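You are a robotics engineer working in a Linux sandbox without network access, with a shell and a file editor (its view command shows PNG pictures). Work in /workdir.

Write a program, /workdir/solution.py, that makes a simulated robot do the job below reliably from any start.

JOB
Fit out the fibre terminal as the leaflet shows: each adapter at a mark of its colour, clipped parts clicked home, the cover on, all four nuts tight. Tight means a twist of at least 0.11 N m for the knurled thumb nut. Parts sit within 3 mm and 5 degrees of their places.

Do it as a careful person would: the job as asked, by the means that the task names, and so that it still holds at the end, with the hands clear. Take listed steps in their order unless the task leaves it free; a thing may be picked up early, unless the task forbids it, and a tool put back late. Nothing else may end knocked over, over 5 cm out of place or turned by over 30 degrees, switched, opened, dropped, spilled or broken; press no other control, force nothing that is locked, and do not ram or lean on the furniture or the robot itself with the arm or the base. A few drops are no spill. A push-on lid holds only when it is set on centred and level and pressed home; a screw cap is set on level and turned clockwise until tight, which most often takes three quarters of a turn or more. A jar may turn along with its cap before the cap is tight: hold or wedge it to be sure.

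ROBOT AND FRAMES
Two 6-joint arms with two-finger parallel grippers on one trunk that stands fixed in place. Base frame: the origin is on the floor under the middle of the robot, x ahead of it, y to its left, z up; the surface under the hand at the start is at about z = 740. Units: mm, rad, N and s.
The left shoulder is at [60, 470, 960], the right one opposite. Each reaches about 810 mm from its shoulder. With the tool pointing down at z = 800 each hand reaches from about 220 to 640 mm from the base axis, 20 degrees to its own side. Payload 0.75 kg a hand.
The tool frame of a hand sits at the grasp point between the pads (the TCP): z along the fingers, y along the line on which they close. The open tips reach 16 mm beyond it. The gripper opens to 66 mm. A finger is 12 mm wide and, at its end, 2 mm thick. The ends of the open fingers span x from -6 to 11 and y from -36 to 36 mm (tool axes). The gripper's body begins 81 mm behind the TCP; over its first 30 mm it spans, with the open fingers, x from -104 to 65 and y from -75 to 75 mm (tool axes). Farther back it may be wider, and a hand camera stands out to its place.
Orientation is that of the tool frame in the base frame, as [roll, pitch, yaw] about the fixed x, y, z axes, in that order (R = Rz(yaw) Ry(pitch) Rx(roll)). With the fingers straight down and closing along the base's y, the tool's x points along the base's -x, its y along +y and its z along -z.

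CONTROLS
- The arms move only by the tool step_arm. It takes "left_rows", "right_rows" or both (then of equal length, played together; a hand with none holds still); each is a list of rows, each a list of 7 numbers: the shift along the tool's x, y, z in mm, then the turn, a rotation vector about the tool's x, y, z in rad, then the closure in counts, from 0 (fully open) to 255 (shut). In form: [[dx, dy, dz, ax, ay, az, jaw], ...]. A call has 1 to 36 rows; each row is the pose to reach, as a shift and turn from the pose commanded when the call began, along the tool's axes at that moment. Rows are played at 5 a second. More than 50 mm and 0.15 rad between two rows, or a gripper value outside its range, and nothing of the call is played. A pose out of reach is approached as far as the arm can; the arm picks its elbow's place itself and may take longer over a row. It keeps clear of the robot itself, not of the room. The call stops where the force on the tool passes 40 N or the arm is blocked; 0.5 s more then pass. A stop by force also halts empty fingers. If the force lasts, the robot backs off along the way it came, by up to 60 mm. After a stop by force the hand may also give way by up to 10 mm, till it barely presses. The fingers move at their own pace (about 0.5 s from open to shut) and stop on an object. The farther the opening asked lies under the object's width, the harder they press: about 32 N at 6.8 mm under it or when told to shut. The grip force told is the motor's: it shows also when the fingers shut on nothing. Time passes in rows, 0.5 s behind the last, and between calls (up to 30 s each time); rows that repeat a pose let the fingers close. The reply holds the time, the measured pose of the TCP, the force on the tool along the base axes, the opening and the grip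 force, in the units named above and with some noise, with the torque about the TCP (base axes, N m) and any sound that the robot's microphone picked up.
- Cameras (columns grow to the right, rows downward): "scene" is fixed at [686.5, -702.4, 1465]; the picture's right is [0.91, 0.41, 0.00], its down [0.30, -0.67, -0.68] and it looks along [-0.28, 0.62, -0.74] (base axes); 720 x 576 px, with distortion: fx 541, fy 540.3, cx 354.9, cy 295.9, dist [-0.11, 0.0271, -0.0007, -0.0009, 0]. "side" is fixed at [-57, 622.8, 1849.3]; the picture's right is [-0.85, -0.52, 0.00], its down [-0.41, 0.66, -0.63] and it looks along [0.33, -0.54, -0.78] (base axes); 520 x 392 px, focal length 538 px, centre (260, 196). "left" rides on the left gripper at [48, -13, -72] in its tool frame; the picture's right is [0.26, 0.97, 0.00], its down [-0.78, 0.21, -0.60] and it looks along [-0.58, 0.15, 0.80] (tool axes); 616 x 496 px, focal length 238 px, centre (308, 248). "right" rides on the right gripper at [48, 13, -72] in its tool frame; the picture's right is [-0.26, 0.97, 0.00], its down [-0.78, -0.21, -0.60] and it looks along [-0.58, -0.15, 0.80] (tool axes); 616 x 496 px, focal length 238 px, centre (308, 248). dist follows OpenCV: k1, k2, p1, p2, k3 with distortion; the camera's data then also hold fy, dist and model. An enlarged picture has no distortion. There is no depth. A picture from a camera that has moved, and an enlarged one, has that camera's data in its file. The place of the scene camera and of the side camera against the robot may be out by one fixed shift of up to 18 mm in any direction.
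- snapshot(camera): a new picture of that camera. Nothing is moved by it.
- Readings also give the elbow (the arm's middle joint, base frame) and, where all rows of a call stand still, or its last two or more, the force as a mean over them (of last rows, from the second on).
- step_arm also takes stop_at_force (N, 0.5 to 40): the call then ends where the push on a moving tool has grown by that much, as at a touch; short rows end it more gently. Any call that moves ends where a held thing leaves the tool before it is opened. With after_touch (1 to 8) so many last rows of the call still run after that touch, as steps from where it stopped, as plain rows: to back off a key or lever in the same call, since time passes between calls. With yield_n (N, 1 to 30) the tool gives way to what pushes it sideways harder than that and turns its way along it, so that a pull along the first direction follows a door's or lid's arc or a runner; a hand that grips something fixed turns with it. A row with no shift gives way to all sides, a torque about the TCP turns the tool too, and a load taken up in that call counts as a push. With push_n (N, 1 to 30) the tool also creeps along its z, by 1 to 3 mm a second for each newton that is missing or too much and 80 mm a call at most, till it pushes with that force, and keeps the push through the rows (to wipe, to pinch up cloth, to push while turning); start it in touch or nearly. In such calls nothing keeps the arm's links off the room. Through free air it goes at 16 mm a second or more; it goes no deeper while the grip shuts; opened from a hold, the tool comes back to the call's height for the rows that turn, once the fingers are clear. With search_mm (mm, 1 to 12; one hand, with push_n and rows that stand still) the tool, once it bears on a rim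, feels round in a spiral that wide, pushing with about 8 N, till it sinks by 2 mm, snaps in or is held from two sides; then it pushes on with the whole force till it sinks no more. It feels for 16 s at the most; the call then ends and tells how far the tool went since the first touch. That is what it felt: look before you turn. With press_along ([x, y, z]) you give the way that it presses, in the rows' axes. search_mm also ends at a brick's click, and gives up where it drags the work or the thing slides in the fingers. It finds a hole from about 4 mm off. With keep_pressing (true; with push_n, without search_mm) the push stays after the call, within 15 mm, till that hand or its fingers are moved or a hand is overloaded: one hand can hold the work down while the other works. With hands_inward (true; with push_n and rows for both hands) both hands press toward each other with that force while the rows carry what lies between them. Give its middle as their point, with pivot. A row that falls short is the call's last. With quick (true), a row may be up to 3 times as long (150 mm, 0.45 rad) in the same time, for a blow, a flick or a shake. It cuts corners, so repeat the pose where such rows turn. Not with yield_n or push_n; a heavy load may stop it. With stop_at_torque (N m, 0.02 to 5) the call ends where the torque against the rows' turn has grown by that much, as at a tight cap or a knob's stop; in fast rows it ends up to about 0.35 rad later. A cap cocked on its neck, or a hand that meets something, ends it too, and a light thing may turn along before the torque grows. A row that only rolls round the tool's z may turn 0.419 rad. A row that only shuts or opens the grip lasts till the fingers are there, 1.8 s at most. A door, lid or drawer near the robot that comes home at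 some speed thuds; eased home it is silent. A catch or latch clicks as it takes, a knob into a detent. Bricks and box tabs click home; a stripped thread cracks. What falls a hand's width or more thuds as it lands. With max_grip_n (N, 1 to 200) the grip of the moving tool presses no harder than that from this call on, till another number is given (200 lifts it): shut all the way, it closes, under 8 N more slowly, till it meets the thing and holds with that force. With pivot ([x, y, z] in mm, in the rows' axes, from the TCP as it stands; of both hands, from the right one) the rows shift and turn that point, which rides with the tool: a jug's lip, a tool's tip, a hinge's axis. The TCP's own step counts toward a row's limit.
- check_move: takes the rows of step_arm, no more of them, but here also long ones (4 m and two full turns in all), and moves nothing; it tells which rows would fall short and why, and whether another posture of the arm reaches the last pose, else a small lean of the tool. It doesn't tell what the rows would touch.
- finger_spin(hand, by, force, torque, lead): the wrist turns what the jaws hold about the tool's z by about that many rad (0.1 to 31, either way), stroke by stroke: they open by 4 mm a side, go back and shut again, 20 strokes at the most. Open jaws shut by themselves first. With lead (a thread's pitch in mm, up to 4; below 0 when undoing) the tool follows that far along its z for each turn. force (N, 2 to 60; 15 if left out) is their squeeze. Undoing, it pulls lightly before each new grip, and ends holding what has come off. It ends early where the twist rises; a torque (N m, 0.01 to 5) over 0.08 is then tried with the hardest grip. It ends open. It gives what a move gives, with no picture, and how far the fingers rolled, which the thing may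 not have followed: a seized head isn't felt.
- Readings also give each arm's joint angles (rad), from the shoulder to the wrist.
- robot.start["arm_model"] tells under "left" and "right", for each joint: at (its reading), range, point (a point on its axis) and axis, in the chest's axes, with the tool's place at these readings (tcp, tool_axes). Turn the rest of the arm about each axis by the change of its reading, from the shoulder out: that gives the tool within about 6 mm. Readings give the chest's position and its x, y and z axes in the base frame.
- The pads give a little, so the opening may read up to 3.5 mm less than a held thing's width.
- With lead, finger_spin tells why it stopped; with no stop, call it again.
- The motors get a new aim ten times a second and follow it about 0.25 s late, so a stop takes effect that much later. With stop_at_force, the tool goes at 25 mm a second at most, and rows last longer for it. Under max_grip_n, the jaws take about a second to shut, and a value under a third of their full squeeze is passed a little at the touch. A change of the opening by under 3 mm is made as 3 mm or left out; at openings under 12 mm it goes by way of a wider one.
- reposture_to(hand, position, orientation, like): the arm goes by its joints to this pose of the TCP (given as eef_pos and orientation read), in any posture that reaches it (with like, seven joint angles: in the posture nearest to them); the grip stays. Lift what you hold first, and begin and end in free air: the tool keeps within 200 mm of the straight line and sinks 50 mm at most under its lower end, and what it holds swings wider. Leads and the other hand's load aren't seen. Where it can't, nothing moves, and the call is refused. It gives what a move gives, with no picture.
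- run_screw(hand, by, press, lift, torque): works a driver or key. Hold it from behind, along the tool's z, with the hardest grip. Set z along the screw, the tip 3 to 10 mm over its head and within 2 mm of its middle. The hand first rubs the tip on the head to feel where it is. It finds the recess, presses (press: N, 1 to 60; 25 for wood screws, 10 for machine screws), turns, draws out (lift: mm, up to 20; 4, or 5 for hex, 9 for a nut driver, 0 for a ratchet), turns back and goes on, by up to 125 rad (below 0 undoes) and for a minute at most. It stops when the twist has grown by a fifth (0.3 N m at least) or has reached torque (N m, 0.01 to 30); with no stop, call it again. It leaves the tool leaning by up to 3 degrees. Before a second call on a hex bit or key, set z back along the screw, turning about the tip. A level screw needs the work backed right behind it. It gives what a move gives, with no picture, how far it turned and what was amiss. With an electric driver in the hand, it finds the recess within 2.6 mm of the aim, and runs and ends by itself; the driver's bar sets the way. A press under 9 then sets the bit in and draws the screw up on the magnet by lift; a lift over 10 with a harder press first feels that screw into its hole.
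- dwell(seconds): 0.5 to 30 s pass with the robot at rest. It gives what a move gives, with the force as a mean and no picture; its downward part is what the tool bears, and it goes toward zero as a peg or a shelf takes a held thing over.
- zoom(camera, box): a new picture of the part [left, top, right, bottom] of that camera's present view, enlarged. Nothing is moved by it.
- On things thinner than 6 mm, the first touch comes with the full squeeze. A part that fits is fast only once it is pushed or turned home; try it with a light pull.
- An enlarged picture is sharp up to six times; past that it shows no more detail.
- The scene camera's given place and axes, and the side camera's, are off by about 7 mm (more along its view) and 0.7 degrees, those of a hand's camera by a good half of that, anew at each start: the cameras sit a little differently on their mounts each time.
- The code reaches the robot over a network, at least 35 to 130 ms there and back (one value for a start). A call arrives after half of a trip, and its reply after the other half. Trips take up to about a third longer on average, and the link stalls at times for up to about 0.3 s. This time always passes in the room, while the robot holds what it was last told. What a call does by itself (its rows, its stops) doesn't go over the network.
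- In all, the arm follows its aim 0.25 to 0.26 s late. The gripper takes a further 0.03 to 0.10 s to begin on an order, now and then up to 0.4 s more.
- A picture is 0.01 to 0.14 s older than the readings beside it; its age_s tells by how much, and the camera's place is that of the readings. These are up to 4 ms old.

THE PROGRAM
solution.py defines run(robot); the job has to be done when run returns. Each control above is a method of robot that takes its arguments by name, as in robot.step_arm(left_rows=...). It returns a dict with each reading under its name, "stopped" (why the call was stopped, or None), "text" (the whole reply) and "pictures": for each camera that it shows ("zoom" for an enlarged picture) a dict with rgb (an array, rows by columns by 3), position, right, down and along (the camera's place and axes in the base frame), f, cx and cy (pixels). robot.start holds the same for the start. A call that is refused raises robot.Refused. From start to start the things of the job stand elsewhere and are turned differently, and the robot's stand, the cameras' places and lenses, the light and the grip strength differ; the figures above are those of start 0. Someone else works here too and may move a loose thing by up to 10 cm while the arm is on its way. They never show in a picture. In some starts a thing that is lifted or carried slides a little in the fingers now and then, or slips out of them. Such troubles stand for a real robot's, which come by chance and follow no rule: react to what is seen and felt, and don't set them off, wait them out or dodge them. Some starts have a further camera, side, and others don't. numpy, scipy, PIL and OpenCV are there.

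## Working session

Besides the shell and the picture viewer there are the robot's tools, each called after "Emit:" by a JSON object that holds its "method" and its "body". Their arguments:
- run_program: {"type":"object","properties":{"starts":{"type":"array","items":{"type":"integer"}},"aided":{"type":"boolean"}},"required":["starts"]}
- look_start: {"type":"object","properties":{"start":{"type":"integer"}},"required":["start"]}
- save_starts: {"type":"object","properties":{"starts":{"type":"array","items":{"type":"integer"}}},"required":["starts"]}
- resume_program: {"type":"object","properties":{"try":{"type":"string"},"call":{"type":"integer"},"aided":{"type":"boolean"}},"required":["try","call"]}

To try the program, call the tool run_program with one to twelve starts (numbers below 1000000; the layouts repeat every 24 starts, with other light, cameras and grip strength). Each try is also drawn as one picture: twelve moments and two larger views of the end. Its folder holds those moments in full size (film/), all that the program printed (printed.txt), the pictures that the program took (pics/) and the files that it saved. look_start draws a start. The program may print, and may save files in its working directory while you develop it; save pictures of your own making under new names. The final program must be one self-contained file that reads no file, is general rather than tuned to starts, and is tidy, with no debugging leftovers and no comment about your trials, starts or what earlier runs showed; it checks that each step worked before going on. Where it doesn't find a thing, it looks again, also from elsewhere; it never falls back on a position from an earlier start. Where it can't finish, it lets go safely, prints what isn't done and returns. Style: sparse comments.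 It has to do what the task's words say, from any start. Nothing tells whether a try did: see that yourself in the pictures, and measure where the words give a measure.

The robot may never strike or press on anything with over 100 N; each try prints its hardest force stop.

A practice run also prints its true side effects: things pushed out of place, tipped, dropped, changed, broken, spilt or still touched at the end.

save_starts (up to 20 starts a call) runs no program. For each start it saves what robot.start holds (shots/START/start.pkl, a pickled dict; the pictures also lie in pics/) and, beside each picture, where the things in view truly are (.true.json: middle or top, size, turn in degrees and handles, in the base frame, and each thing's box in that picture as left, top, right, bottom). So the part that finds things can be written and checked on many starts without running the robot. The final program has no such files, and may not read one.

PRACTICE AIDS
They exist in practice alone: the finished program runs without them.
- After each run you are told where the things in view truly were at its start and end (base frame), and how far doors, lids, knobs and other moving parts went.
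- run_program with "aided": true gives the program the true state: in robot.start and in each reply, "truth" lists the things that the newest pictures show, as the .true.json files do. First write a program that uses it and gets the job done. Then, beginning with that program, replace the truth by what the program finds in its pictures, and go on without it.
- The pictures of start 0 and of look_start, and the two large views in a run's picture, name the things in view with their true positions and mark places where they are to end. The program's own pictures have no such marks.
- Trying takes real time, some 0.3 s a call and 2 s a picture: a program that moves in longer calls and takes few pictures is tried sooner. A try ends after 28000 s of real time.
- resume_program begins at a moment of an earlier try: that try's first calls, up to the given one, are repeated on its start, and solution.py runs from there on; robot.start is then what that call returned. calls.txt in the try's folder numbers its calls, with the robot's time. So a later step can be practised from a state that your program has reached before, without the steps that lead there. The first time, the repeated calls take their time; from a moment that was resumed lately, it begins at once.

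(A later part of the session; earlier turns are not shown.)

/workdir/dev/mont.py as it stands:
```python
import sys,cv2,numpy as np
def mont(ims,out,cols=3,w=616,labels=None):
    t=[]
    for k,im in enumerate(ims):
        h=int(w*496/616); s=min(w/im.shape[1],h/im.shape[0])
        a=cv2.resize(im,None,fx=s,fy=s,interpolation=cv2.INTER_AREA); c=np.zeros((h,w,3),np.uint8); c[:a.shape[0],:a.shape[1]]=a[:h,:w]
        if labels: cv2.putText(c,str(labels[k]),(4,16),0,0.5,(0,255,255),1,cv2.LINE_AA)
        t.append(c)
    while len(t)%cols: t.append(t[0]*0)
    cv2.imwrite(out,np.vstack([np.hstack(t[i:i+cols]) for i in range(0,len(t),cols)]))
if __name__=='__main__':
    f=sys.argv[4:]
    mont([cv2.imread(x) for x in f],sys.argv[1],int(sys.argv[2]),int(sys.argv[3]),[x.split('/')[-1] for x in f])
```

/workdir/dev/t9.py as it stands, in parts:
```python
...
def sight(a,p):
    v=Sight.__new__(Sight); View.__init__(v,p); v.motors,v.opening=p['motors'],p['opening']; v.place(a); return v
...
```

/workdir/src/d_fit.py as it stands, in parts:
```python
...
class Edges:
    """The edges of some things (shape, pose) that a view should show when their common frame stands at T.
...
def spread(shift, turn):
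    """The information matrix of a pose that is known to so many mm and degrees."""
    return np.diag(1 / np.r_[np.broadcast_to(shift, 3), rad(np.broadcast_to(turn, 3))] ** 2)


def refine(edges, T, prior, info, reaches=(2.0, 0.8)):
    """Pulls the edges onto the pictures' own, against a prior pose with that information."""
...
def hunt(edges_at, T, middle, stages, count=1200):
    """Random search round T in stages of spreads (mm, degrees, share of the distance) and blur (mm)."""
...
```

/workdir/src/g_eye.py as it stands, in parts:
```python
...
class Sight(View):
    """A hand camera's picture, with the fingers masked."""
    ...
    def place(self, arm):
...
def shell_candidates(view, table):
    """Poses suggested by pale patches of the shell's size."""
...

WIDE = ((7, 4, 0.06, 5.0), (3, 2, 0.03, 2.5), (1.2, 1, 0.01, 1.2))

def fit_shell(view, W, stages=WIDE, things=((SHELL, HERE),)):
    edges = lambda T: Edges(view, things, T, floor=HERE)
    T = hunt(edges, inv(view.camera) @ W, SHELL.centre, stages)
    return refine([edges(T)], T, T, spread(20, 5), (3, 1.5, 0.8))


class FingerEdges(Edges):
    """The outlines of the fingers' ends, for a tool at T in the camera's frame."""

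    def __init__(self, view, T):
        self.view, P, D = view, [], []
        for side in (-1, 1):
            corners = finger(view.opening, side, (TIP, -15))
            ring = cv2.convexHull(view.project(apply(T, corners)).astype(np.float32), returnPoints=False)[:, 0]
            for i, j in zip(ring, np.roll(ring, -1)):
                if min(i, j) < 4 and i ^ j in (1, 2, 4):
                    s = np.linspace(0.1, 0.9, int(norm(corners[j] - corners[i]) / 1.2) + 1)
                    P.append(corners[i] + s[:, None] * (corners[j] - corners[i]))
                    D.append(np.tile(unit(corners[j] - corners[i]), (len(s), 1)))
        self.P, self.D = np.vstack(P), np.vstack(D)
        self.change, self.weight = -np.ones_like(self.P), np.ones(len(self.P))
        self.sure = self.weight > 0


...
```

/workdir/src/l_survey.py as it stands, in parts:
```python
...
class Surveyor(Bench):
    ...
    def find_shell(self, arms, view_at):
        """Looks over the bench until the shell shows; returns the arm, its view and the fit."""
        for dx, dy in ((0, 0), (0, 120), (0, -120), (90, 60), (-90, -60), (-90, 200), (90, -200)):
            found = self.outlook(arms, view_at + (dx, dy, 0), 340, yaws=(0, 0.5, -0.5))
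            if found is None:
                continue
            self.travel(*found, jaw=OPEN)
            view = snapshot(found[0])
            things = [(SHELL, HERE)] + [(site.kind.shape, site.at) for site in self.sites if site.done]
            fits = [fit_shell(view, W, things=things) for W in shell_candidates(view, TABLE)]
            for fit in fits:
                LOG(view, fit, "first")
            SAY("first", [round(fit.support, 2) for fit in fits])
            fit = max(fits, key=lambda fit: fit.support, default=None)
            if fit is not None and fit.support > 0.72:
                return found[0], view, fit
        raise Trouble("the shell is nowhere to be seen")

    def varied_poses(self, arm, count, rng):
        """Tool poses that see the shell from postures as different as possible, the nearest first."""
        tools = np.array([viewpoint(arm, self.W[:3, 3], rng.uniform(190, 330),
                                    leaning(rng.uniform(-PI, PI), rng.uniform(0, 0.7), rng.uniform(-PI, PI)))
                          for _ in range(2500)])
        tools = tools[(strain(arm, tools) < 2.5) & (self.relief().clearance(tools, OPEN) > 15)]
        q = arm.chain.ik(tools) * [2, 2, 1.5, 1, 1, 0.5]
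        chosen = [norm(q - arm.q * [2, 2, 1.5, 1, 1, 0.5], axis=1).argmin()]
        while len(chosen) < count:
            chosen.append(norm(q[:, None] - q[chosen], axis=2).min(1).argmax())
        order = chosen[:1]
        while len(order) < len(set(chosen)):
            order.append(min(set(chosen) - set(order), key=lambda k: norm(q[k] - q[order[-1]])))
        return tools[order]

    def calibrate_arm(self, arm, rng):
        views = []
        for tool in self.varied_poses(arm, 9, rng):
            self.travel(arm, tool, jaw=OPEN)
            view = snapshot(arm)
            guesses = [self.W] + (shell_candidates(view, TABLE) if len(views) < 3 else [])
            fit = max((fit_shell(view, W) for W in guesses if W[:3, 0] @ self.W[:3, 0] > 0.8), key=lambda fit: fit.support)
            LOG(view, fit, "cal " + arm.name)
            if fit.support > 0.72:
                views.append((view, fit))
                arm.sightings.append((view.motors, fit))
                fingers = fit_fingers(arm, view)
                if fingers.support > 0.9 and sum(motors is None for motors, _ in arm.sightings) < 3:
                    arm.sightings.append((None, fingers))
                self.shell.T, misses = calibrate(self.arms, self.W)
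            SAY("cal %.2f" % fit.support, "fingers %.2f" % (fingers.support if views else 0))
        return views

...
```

View /tmp/m.jpg

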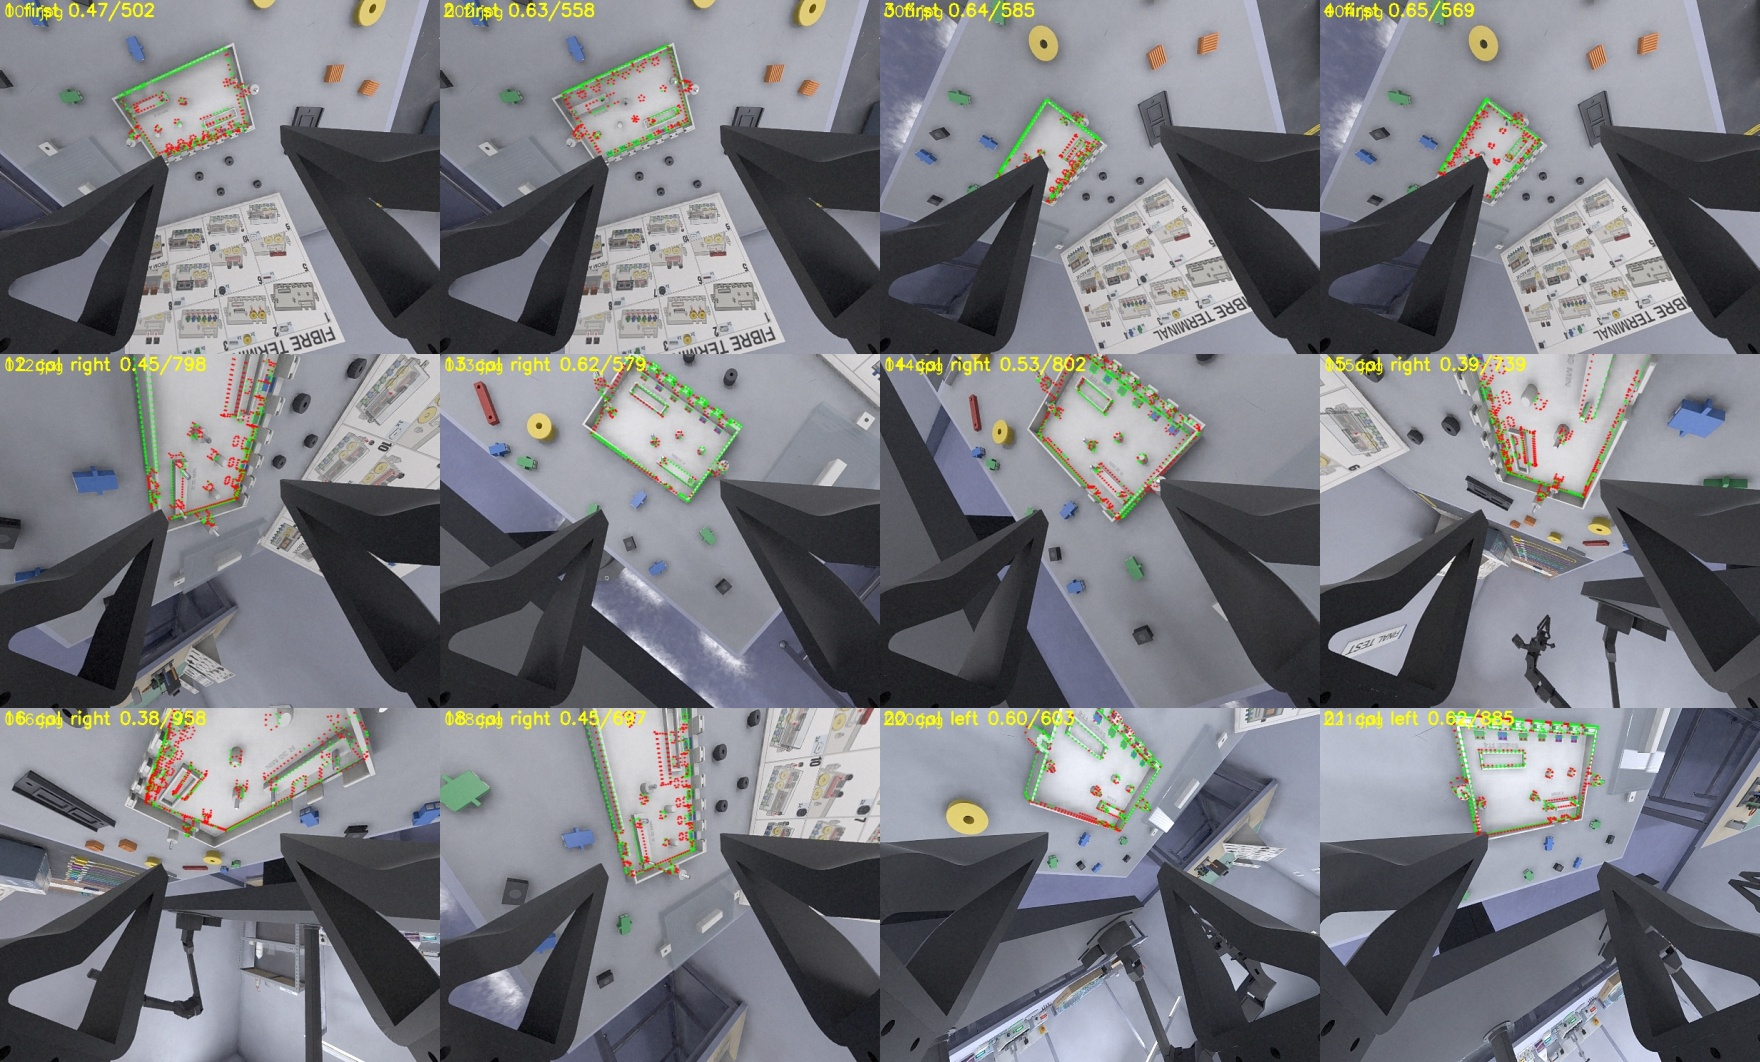

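```bash
cd /workdir && ls runs/018_start1/pics | head -5; ls runs/018_start1/pics | wc -l; cat runs/018_start1/pics/$(ls runs/018_start1/pics | grep json | tail -1); cat > dev/t17.py <<'E'
from lib import *
import time
def load(run):
    arms,W,log=pickle.load(open(run+'/log.pkl','rb')); out=[]
    for f in sorted(glob.glob(run+'/pics/*.json')):
        if 'true' in f or '/000' in f: continue
        p=json.load(open(f)); p['rgb']=cv2.imread(f[:-5]+'.png')[:,:,::-1]
        a=[a for a in arms if a.name in f][0]; a.opening=66; out.append((a,Sight(a,p)))
    return arms,W,out
if __name__=='__main__':
  arms,W,vs=load('/workdir/runs/018_start1')
  for a,v in vs[-18:-6]:
    T0=inv(v.camera)@W; e=lambda T:Edges(v,[(SHELL,HERE)],T,floor=HERE)
    r=[]
    for st in (WIDE,WIDE[1:],WIDE[2:],()):
        T=hunt(e,T0,SHELL.centre,st); f=refine([e(T)],T,T,spread(20,5),(3,1.5,.8)); r.append('%.2f %s'%(f.support,gap(T0,f.T)[:3].round(0)))
    T1=hunt(e,T0,SHELL.centre,WIDE[:1])
    print(r,gap(T0,T1)[:3].round(0))
E
cd dev && python3 t17.py
```

```text
000_left.json
000_left.png
000_right.json
000_right.png
000_scene.json
126
{"position": [344.4, -25.0, 1006.5], "right": [-0.612, -0.7899, 0.0373], "down": [-0.7902, 0.6128, 0.0101], "along": [-0.0309, -0.0233, -0.9993], "f": 237.9, "cx": 308.0, "cy": 248.0, "age_s": 0.039}['0.90 [0. 0. 0.]', '0.90 [0. 0. 0.]', '0.90 [0. 0. 0.]', '0.90 [0. 0. 0.]'] [-1.  1.  3.]
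['0.80 [ 0.  0. -0.]', '0.80 [ 0.  0. -0.]', '0.80 [ 0.  0. -0.]', '0.80 [ 0.  0. -0.]'] [ 0. -0.  0.]
['0.48 [ 15.  -1. -21.]', '0.82 [-0.  1. -1.]', '0.82 [-0.  1. -1.]', '0.82 [-0.  1. -1.]'] [ 24.  -0. -34.]
['0.40 [ -2.   4. -15.]', '0.87 [-0.  1.  0.]', '0.87 [-0.  1.  0.]', '0.87 [-0.  1.  0.]'] [ -4.   6. -16.]
['0.44 [ -4. -13. -27.]', '0.80 [1. 1. 0.]', '0.80 [1. 1. 0.]', '0.79 [1. 1. 0.]'] [ -4.  -8. -29.]
['0.55 [  5.  -6. -31.]', '0.75 [-0. -1. -1.]', '0.74 [-0. -1. -1.]', '0.74 [-0. -1. -1.]'] [  3.  -5. -39.]
['0.53 [ -1. -18. -23.]', '0.77 [ 1.  1. -0.]', '0.77 [ 1.  1. -0.]', '0.85 [1. 0. 1.]'] [ -3. -29. -30.]
['0.90 [0. 0. 1.]', '0.90 [0. 0. 1.]', '0.90 [0. 0. 1.]', '0.91 [0. 0. 0.]'] [1. 0. 3.]
['0.53 [  4.   9. -27.]', '0.80 [ 0. -0. -0.]', '0.81 [ 0. -0. -0.]', '0.80 [ 0. -0. -0.]'] [  8.  12. -33.]
['0.86 [-0.  0. -0.]', '0.86 [-0.  0. -0.]', '0.86 [-0.  0. -0.]', '0.86 [-0.  0. -0.]'] [-1. -1. -2.]
['0.39 [ -6. -10. -22.]', '0.87 [ 0. -1.  0.]', '0.87 [ 0. -1.  0.]', '0.87 [ 0. -1.  0.]'] [-11. -10. -31.]
['0.86 [-0. -0. -0.]', '0.90 [-0. -0. -0.]', '0.90 [-0. -0. -0.]', '0.91 [-0. -0. -0.]'] [ -0.  -8. -10.]
```

```bash
cd /workdir && python3 - <<'E'
p='/workdir/src/g_eye.py'; s=open(p).read()
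a=s.index('WIDE = (('); b=s.index('class FingerEdges')
s=s[:a]+'''def fit_shell(view, W, things=((SHELL, HERE),), widths=(2.5, 6, 12)):
    """The best fit of the shell round a guess, searching ever wider until one is convincing."""
    edges = lambda T: Edges(view, things, T, floor=HERE)
    best = Fit(inv(view.camera) @ W)
    for start, width in zip([best.T] * 9, widths):
        T = hunt(edges, start, SHELL.centre, ((width, 2, 0.025, 2.2),), int(500 * width))
        T = hunt(edges, T, SHELL.centre, ((2, 1.5, 0.02, 1.8), (1.2, 1, 0.01, 1.2)))
        best = max(best, refine([edges(T)], T, T, spread(20, 5), (3, 1.5, 0.8)), key=lambda fit: fit.support)
        if best.support > 0.77:
            break
    return best


'''+s[b:]
open(p,'w').write(s)
E
cat > dev/t18.py <<'E'
from t17 import *
import copy
for run in sys.argv[1:]:
  arms,W,vs=load(run); t0=time.time(); R=[]
  for a,v in vs[::2]:
    good=fit_shell(v,W,widths=(2.5,))
    u=copy.copy(a); u.offset=np.zeros(6); u.mount=a.told_mount; v.place(u)
    f=fit_shell(v,W); cs=[fit_shell(v,c,widths=(2.5,6)) for c in shell_candidates(v,740)]
    ok=lambda f:norm(gap(good.T,f.T)[:3])<3
    R.append('%.2f/%.0fmm/%s%.2f/%s'%(good.support,norm(gap(good.T,inv(v.camera)@W)[:3]),'+-'[not ok(f)],f.support,','.join('%s%.2f'%('+-'[not ok(c)],c.support) for c in cs if c.support>.55)))
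  print(' '.join(R),time.time()-t0)
E
cd dev && (python3 t18.py ../runs/018_start1 & python3 t18.py ../runs/018_start6; wait)
```

```text
0.85/22mm/+0.85/+0.63,+0.85 0.88/15mm/+0.84/+0.84 0.58/41mm/-0.52/ 0.78/8mm/+0.78/+0.78 0.87/15mm/+0.85/+0.85 0.89/9mm/+0.88/+0.88 0.85/6mm/+0.85/ 0.79/16mm/+0.79/ 0.77/11mm/+0.77/ 0.81/18mm/+0.79/ 0.81/21mm/+0.82/+0.82 0.76/4mm/+0.77/+0.76 0.74/19mm/+0.73/+0.74 0.69/18mm/+0.69/ 0.73/17mm/+0.72/+0.72 0.78/5mm/+0.78/+0.56,+0.78 0.88/9mm/+0.88/+0.87 0.92/17mm/+0.92/+0.68,+0.91 0.85/11mm/+0.84/+0.84 0.85/15mm/+0.83/+0.81 0.81/21mm/+0.81/+0.81 0.77/10mm/+0.77/+0.77 0.81/3mm/+0.79/+0.79 0.78/18mm/+0.78/+0.77 0.71/20mm/+0.71/+0.71 0.86/11mm/+0.85/+0.86 0.88/11mm/+0.87/+0.87 0.78/12mm/+0.77/+0.77,+0.76 0.86/16mm/+0.85/+0.85 95.17043042182922
0.91/25mm/+0.91/+0.94,-0.65 0.92/27mm/+0.93/+0.92,+0.58 0.86/19mm/-0.45/ 0.90/17mm/+0.89/+0.90 0.83/15mm/+0.83/+0.83 0.84/19mm/+0.85/+0.85 0.84/9mm/+0.84/+0.84,+0.56 0.89/19mm/+0.88/+0.89 0.84/27mm/+0.84/+0.84 0.86/10mm/+0.86/+0.86 0.86/16mm/+0.85/ 0.88/24mm/+0.88/+0.88,+0.60,+0.88,+0.59 0.89/14mm/+0.89/ 0.93/18mm/+0.93/+0.92,-0.60 0.87/20mm/+0.87/+0.86 0.83/19mm/+0.83/+0.83 0.89/25mm/+0.89/+0.89,-0.57 0.90/19mm/+0.90/ 0.89/18mm/+0.88/ 0.94/20mm/+0.93/+0.93,+0.67,+0.88,-0.66 0.88/25mm/+0.88/+0.89,+0.61 0.80/16mm/+0.80/+0.79 0.87/14mm/+0.87/ 0.74/19mm/+0.75/+0.75 0.90/21mm/+0.91/+0.90,-0.60 0.86/16mm/+0.87/+0.86,+0.63 0.90/21mm/+0.90/+0.90,+0.62 0.88/14mm/+0.88/+0.88,+0.55 0.88/21mm/+0.88/+0.88 0.83/21mm/+0.83/+0.83,+0.57 104.83097267150879
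```

```bash
cd /workdir && python3 - <<'E'
p='/workdir/src/g_eye.py'; s=open(p).read()
s=s.replace('''    best = Fit(inv(view.camera) @ W)
    for start, width in zip([best.T] * 9, widths):
''','''    start = inv(view.camera) @ W
    best = Fit(start)
    for width in widths:
''')
open(p,'w').write(s)
p='/workdir/src/l_survey.py'; s=open(p).read()
s=s.replace("fits = [fit_shell(view, W, things=things) for W in shell_candidates(view, TABLE)]","fits = [fit_shell(view, W, things, (2.5, 6)) for W in shell_candidates(view, TABLE)]")
s=s.replace("fit is not None and fit.support > 0.72","fit is not None and fit.support > 0.76")
s=s.replace("rng.uniform(190, 330)","rng.uniform(215, 330)").replace("rng.uniform(0, 0.7)","rng.uniform(0, 0.6)")
s=s.replace('''            guesses = [self.W] + (shell_candidates(view, TABLE) if len(views) < 3 else [])
            fit = max((fit_shell(view, W) for W in guesses if W[:3, 0] @ self.W[:3, 0] > 0.8), key=lambda fit: fit.support)
''','''            fit = fit_shell(view, self.W)
            for W in shell_candidates(view, TABLE):
                if fit.support < 0.72 and W[:3, 0] @ self.W[:3, 0] > 0.9:
                    fit = fit_shell(view, W, widths=(2.5, 6))
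''')
s=s.replace('''            SAY("cal %.2f" % fit.support, "fingers %.2f" % (fingers.support if views else 0))
        return views''','''        SAY("cal", [round(f.support, 2) for v, f in views])
        return views''')
s=s.replace("self.varied_poses(arm, 9, rng)","self.varied_poses(arm, 8, rng)")
open(p,'w').write(s)
E
```

```text
(no output)
```

Emit:
{"method": "run_program", "body": {"starts": [1,6,9,11]}}

```text
start 1: the program ran to its end; ended at 172 s after 74 calls; force stops 0; side effects: none; picture: runs/019_start1/film.png
truly, at the start (base frame, mm): terminal shell middle [454.0, -150.0, 764.0], turned 94.0 degrees; cable clamp middle [309.0, 105.0, 744.0], turned 60.0 degrees; splice deck middle [564.0, 55.0, 745.0], turned 160.0 degrees; clear terminal cover middle [539.0, -389.0, 757.0], turned 5.0 degrees; blue adapter middle [264.0, 40.0, 745.0], turned 53.0 degrees; blue adapter middle [347.0, -191.0, 745.0], turned -90.0 degrees; green adapter middle [276.0, -9.0, 745.0], turned -152.0 degrees; green adapter middle [373.0, -315.0, 745.0], turned -9.0 degrees; blue adapter middle [280.0, -286.0, 745.0], turned -109.0 degrees; green adapter middle [283.0, -146.0, 745.0], turned -61.0 degrees; cable grommet middle [282.0, -225.0, 746.0], turned 59.0 degrees; cable grommet middle [326.0, -387.0, 746.0], turned 173.0 degrees; fibre spool middle [399.0, 158.0, 748.0], turned 141.0 degrees; fibre spool middle [336.0, 1.0, 748.0], turned -58.0 degrees; splitter module middle [323.0, 228.0, 746.0], turned -12.0 degrees; knurled thumb nut middle [656.0, -61.0, 747.0], turned 129.0 degrees
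truly, at the end (base frame, mm): terminal shell middle [454.0, -150.0, 764.0], turned 94.0 degrees; cable clamp middle [309.0, 105.0, 744.0], turned 60.0 degrees; splice deck middle [564.0, 55.0, 745.0], turned 160.0 degrees; clear terminal cover middle [539.0, -389.0, 757.0], turned 5.0 degrees; blue adapter middle [264.0, 40.0, 745.0], turned 53.0 degrees; blue adapter middle [347.0, -191.0, 745.0], turned -90.0 degrees; green adapter middle [276.0, -9.0, 745.0], turned -152.0 degrees; green adapter middle [373.0, -315.0, 745.0], turned -9.0 degrees; blue adapter middle [280.0, -286.0, 745.0], turned -109.0 degrees; green adapter middle [283.0, -146.0, 745.0], turned -61.0 degrees; cable grommet middle [282.0, -225.0, 746.0], turned 59.0 degrees; cable grommet middle [326.0, -387.0, 746.0], turned 173.0 degrees; fibre spool middle [399.0, 158.0, 748.0], turned 141.0 degrees; fibre spool middle [336.0, 1.0, 748.0], turned -58.0 degrees; splitter module middle [323.0, 228.0, 746.0], turned -12.0 degrees; knurled thumb nut middle [656.0, -61.0, 747.0], turned 129.0 degrees
first [0.91, 0.73]
cal [0.89, 0.88, 0.79, 0.85, 0.85, 0.86, 0.83, 0.79]
cal [0.87, 0.91, 0.87, 0.95, 0.91, 0.89, 0.89, 0.92]
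W [ 451.93 -156.44  738.65] 92.82 misses [1.4, 1.1, 0.8, 1.5, 0.8, 2.2, 3.3, 1.0, 2.9, 3.1, 1.6, 1.7, 2.0, 2.6, 1.4, 2.2, 1.3, 1.7, 1.4, 1.2, 1.8, 0.9, 1.5]
right [-0.34  0.47 -0.33 -1.42  2.27  2.1 ] [ 0.37 -0.06  4.25  0.04 -0.39 -0.14]
left [-1.23  0.17 -0.11  0.9  -2.15 -1.1 ] [-2.82  1.    1.71 -0.12  0.05 -0.13]
marks [(12, 0.58), (16, 0.57), (15, -0.41), (15, -0.4), (15, 0.56), (13, -0.37)]
['blue adapter', 'blue adapter', 'green adapter', 'green adapter', 'blue adapter', 'green adapter']

start 6: the program ran to its end; ended at 182 s after 74 calls; force stops 0; side effects: none; picture: runs/019_start6/film.png
truly, at the start (base frame, mm): terminal shell middle [437.0, -79.0, 764.0], turned -92.0 degrees; cable clamp middle [576.0, 167.0, 744.0], turned -110.0 degrees; splice deck middle [338.0, 246.0, 745.0], turned -58.0 degrees; clear terminal cover middle [464.0, -336.0, 757.0], turned 179.0 degrees; blue adapter middle [367.0, 95.0, 745.0], turned -155.0 degrees; blue adapter middle [297.0, -86.0, 745.0], turned -116.0 degrees; green adapter middle [330.0, 152.0, 745.0], turned 109.0 degrees; green adapter middle [308.0, -201.0, 745.0], turned -66.0 degrees; blue adapter middle [379.0, -231.0, 745.0], turned 158.0 degrees; green adapter middle [316.0, 51.0, 745.0], turned 157.0 degrees; cable grommet middle [330.0, -22.0, 746.0], turned -138.0 degrees; cable grommet middle [282.0, -263.0, 746.0], turned 42.0 degrees; fibre spool middle [592.0, 290.0, 748.0], turned -56.0 degrees; fibre spool middle [430.0, 110.0, 748.0], turned 51.0 degrees; splitter module middle [432.0, 241.0, 746.0], turned 44.0 degrees; knurled thumb nut middle [561.0, 3.0, 747.0], turned 4.0 degrees
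truly, at the end (base frame, mm): terminal shell middle [437.0, -79.0, 764.0], turned -92.0 degrees; cable clamp middle [576.0, 167.0, 744.0], turned -110.0 degrees; splice deck middle [338.0, 246.0, 745.0], turned -58.0 degrees; clear terminal cover middle [464.0, -336.0, 757.0], turned 179.0 degrees; blue adapter middle [367.0, 95.0, 745.0], turned -155.0 degrees; blue adapter middle [297.0, -86.0, 745.0], turned -116.0 degrees; green adapter middle [330.0, 152.0, 745.0], turned 109.0 degrees; green adapter middle [308.0, -201.0, 745.0], turned -66.0 degrees; blue adapter middle [379.0, -231.0, 745.0], turned 158.0 degrees; green adapter middle [316.0, 51.0, 745.0], turned 157.0 degrees; cable grommet middle [330.0, -22.0, 746.0], turned -138.0 degrees; cable grommet middle [282.0, -263.0, 746.0], turned 42.0 degrees; fibre spool middle [592.0, 290.0, 748.0], turned -56.0 degrees; fibre spool middle [430.0, 110.0, 748.0], turned 51.0 degrees; splitter module middle [432.0, 241.0, 746.0], turned 44.0 degrees; knurled thumb nut middle [561.0, 3.0, 747.0], turned 4.0 degrees
first [0.62, 0.85, 0.19, 0.18]
cal [0.89, 0.8, 0.82, 0.78, 0.79, 0.79, 0.79, 0.78]
cal [0.81, 0.81, 0.83, 0.81, 0.81, 0.79, 0.91, 0.84]
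W [443.04 -75.46 740.08] -92.05 misses [3.0, 4.0, 1.5, 2.7, 1.2, 2.2, 1.3, 2.4, 4.6, 4.3, 2.7, 1.3, 2.3, 1.1, 1.6, 4.0, 2.0, 2.5, 2.0, 2.4, 2.6, 3.1, 1.6]
right [-0.62 -0.4  -0.19  2.82 -1.19 -4.35] [ 0.24  3.46  2.9  -0.13  0.35 -0.08]
left [-0.69 -0.03 -0.01  2.69 -0.8   0.2 ] [-3.23  4.13 -1.71  0.02  0.11 -0.03]
marks [(14, 0.47), (16, 0.46), (15, -0.35), (14, -0.33), (14, 0.47), (14, -0.35)]
['blue adapter', 'blue adapter', 'green adapter', 'green adapter', 'blue adapter', 'green adapter']

start 9: the program ran to its end; ended at 167 s after 73 calls; force stops 0; side effects: none; picture: runs/019_start9/film.png
truly, at the start (base frame, mm): terminal shell middle [445.0, -156.0, 764.0], turned -97.0 degrees; cable clamp middle [573.0, 10.0, 744.0], turned -111.0 degrees; splice deck middle [391.0, 125.0, 745.0], turned 59.0 degrees; clear terminal cover middle [501.0, -425.0, 757.0], turned -1.0 degrees; blue adapter middle [288.0, -45.0, 745.0], turned -85.0 degrees; blue adapter middle [314.0, -199.0, 745.0], turned -118.0 degrees; green adapter middle [265.0, -176.0, 745.0], turned 78.0 degrees; green adapter middle [408.0, -319.0, 745.0], turned -154.0 degrees; blue adapter middle [339.0, -323.0, 745.0], turned -16.0 degrees; green adapter middle [314.0, -254.0, 745.0], turned -167.0 degrees; cable grommet middle [637.0, -287.0, 746.0], turned -174.0 degrees; cable grommet middle [284.0, -304.0, 746.0], turned 161.0 degrees; fibre spool middle [316.0, 25.0, 748.0], turned 166.0 degrees; fibre spool middle [293.0, 138.0, 748.0], turned 13.0 degrees; splitter module middle [489.0, 36.0, 747.0], turned -125.0 degrees; knurled thumb nut middle [567.0, -168.0, 747.0], turned -112.0 degrees
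truly, at the end (base frame, mm): terminal shell middle [445.0, -156.0, 764.0], turned -97.0 degrees; cable clamp middle [573.0, 10.0, 744.0], turned -111.0 degrees; splice deck middle [391.0, 125.0, 745.0], turned 59.0 degrees; clear terminal cover middle [501.0, -425.0, 757.0], turned -1.0 degrees; blue adapter middle [288.0, -45.0, 745.0], turned -85.0 degrees; blue adapter middle [314.0, -199.0, 745.0], turned -118.0 degrees; green adapter middle [265.0, -176.0, 745.0], turned 78.0 degrees; green adapter middle [408.0, -319.0, 745.0], turned -154.0 degrees; blue adapter middle [339.0, -323.0, 745.0], turned -16.0 degrees; green adapter middle [314.0, -254.0, 745.0], turned -167.0 degrees; cable grommet middle [637.0, -287.0, 746.0], turned -174.0 degrees; cable grommet middle [284.0, -304.0, 746.0], turned 161.0 degrees; fibre spool middle [316.0, 25.0, 748.0], turned 166.0 degrees; fibre spool middle [293.0, 138.0, 748.0], turned 13.0 degrees; splitter module middle [489.0, 36.0, 747.0], turned -125.0 degrees; knurled thumb nut middle [567.0, -168.0, 747.0], turned -112.0 degrees
first [0.56, 0.86, 0.17, 0.17]
cal [0.94, 0.85, 0.79, 0.85, 0.83, 0.86, 0.92, 0.86]
cal [0.84, 0.84, 0.95, 0.83, 0.82, 0.95, 0.87, 0.87]
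W [ 446.44 -158.05  739.49] -97.71 misses [1.2, 1.2, 1.1, 2.8, 1.3, 2.4, 1.1, 1.2, 1.1, 1.8, 1.4, 2.5, 1.8, 1.5, 0.9, 1.2, 1.9, 1.2, 2.4, 4.1, 1.5, 1.0, 2.5]
right [-0.87  0.06 -0.2   1.36  0.62 -2.44] [-2.69 -4.24 -0.06 -0.13 -0.12  0.13]
left [-0.5  -0.12  0.37  0.22 -2.23  4.14] [-3.09  0.02 -9.11  0.03 -0.1   0.  ]
marks [(16, 0.4), (16, 0.4), (15, -0.35), (14, -0.38), (14, 0.45), (11, -0.43)]
['blue adapter', 'blue adapter', 'green adapter', 'green adapter', 'blue adapter', 'green adapter']

start 11: the program ran to its end; ended at 202 s after 80 calls; force stops 0; side effects: none; picture: runs/019_start11/film.png
truly, at the start (base frame, mm): terminal shell middle [410.0, -120.0, 764.0], turned -90.0 degrees; cable clamp middle [422.0, 243.0, 744.0], turned -120.0 degrees; splice deck middle [610.0, 172.0, 745.0], turned -57.0 degrees; clear terminal cover middle [466.0, -374.0, 757.0], turned 153.0 degrees; blue adapter middle [339.0, 102.0, 745.0], turned 120.0 degrees; blue adapter middle [286.0, -113.0, 745.0], turned 164.0 degrees; green adapter middle [258.0, 93.0, 745.0], turned -150.0 degrees; green adapter middle [283.0, -268.0, 745.0], turned 50.0 degrees; blue adapter middle [249.0, -223.0, 745.0], turned -95.0 degrees; green adapter middle [230.0, 18.0, 745.0], turned 147.0 degrees; cable grommet middle [260.0, -383.0, 746.0], turned -169.0 degrees; cable grommet middle [300.0, -391.0, 746.0], turned -83.0 degrees; fibre spool middle [485.0, 199.0, 748.0], turned 89.0 degrees; fibre spool middle [424.0, 162.0, 748.0], turned -96.0 degrees; splitter module middle [285.0, -31.0, 746.0], turned 52.0 degrees; knurled thumb nut middle [365.0, 54.0, 747.0], turned -32.0 degrees
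truly, at the end (base frame, mm): terminal shell middle [410.0, -120.0, 764.0], turned -90.0 degrees; cable clamp middle [422.0, 243.0, 744.0], turned -120.0 degrees; splice deck middle [610.0, 172.0, 745.0], turned -57.0 degrees; clear terminal cover middle [466.0, -374.0, 757.0], turned 153.0 degrees; blue adapter middle [339.0, 102.0, 745.0], turned 120.0 degrees; blue adapter middle [286.0, -113.0, 745.0], turned 164.0 degrees; green adapter middle [258.0, 93.0, 745.0], turned -150.0 degrees; green adapter middle [283.0, -268.0, 745.0], turned 50.0 degrees; blue adapter middle [249.0, -223.0, 745.0], turned -95.0 degrees; green adapter middle [230.0, 18.0, 745.0], turned 147.0 degrees; cable grommet middle [260.0, -383.0, 746.0], turned -169.0 degrees; cable grommet middle [300.0, -391.0, 746.0], turned -83.0 degrees; fibre spool middle [485.0, 199.0, 748.0], turned 89.0 degrees; fibre spool middle [424.0, 162.0, 748.0], turned -96.0 degrees; splitter module middle [285.0, -31.0, 746.0], turned 52.0 degrees; knurled thumb nut middle [365.0, 54.0, 747.0], turned -32.0 degrees
first [0.58, 0.82]
cal [0.83, 0.82, 0.83, 0.85, 0.78, 0.81, 0.82, 0.87]
cal [0.75, 0.75, 0.74, 0.85, 0.85, 0.78, 0.76]
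W [ 417.75 -119.64  739.13] -89.98 misses [1.6, 0.9, 0.6, 2.3, 2.0, 0.4, 2.1, 1.3, 2.0, 2.9, 2.4, 3.1, 3.3, 1.7, 1.3, 1.9, 1.1, 3.3, 1.5, 1.0, 1.9, 1.1]
right [-0.92  0.04 -0.02  2.22 -1.91  0.45] [ 0.69  0.55 -8.28  0.03 -0.23  0.31]
left [ 0.3   0.08 -0.01  0.05 -1.23 -0.87] [ 0.46 -2.08  0.86 -0.29 -0.22  0.08]
marks [(13, 0.38), (15, 0.37), (15, -0.37), (15, -0.39), (15, 0.42), (14, -0.42)]
['blue adapter', 'blue adapter', 'green adapter', 'green adapter', 'blue adapter', 'green adapter']
```

```bash
cd /workdir && cat > dev/t19.py <<'E'
from lib import *
from t9 import sight
def load(run):
    arms,W,log=pickle.load(open(run+'/log.pkl','rb')); A={a.name:a for a in arms}
    return arms,W,[(k,sight(A[n],p)) for k,n,p in log]
if __name__=='__main__':
    arms,W,vs=load(sys.argv[1]); ims=[]
    for k,v in vs:
        im=v.rgb[:,:,::-1].copy(); im[v.blind,2]=120; ims.append(im)
    mont(ims,'/tmp/m.jpg',5,380,[k for k,v in vs])
E
cd dev; python3 t19.py ../runs/019_start11
```

```text
(no output)
```

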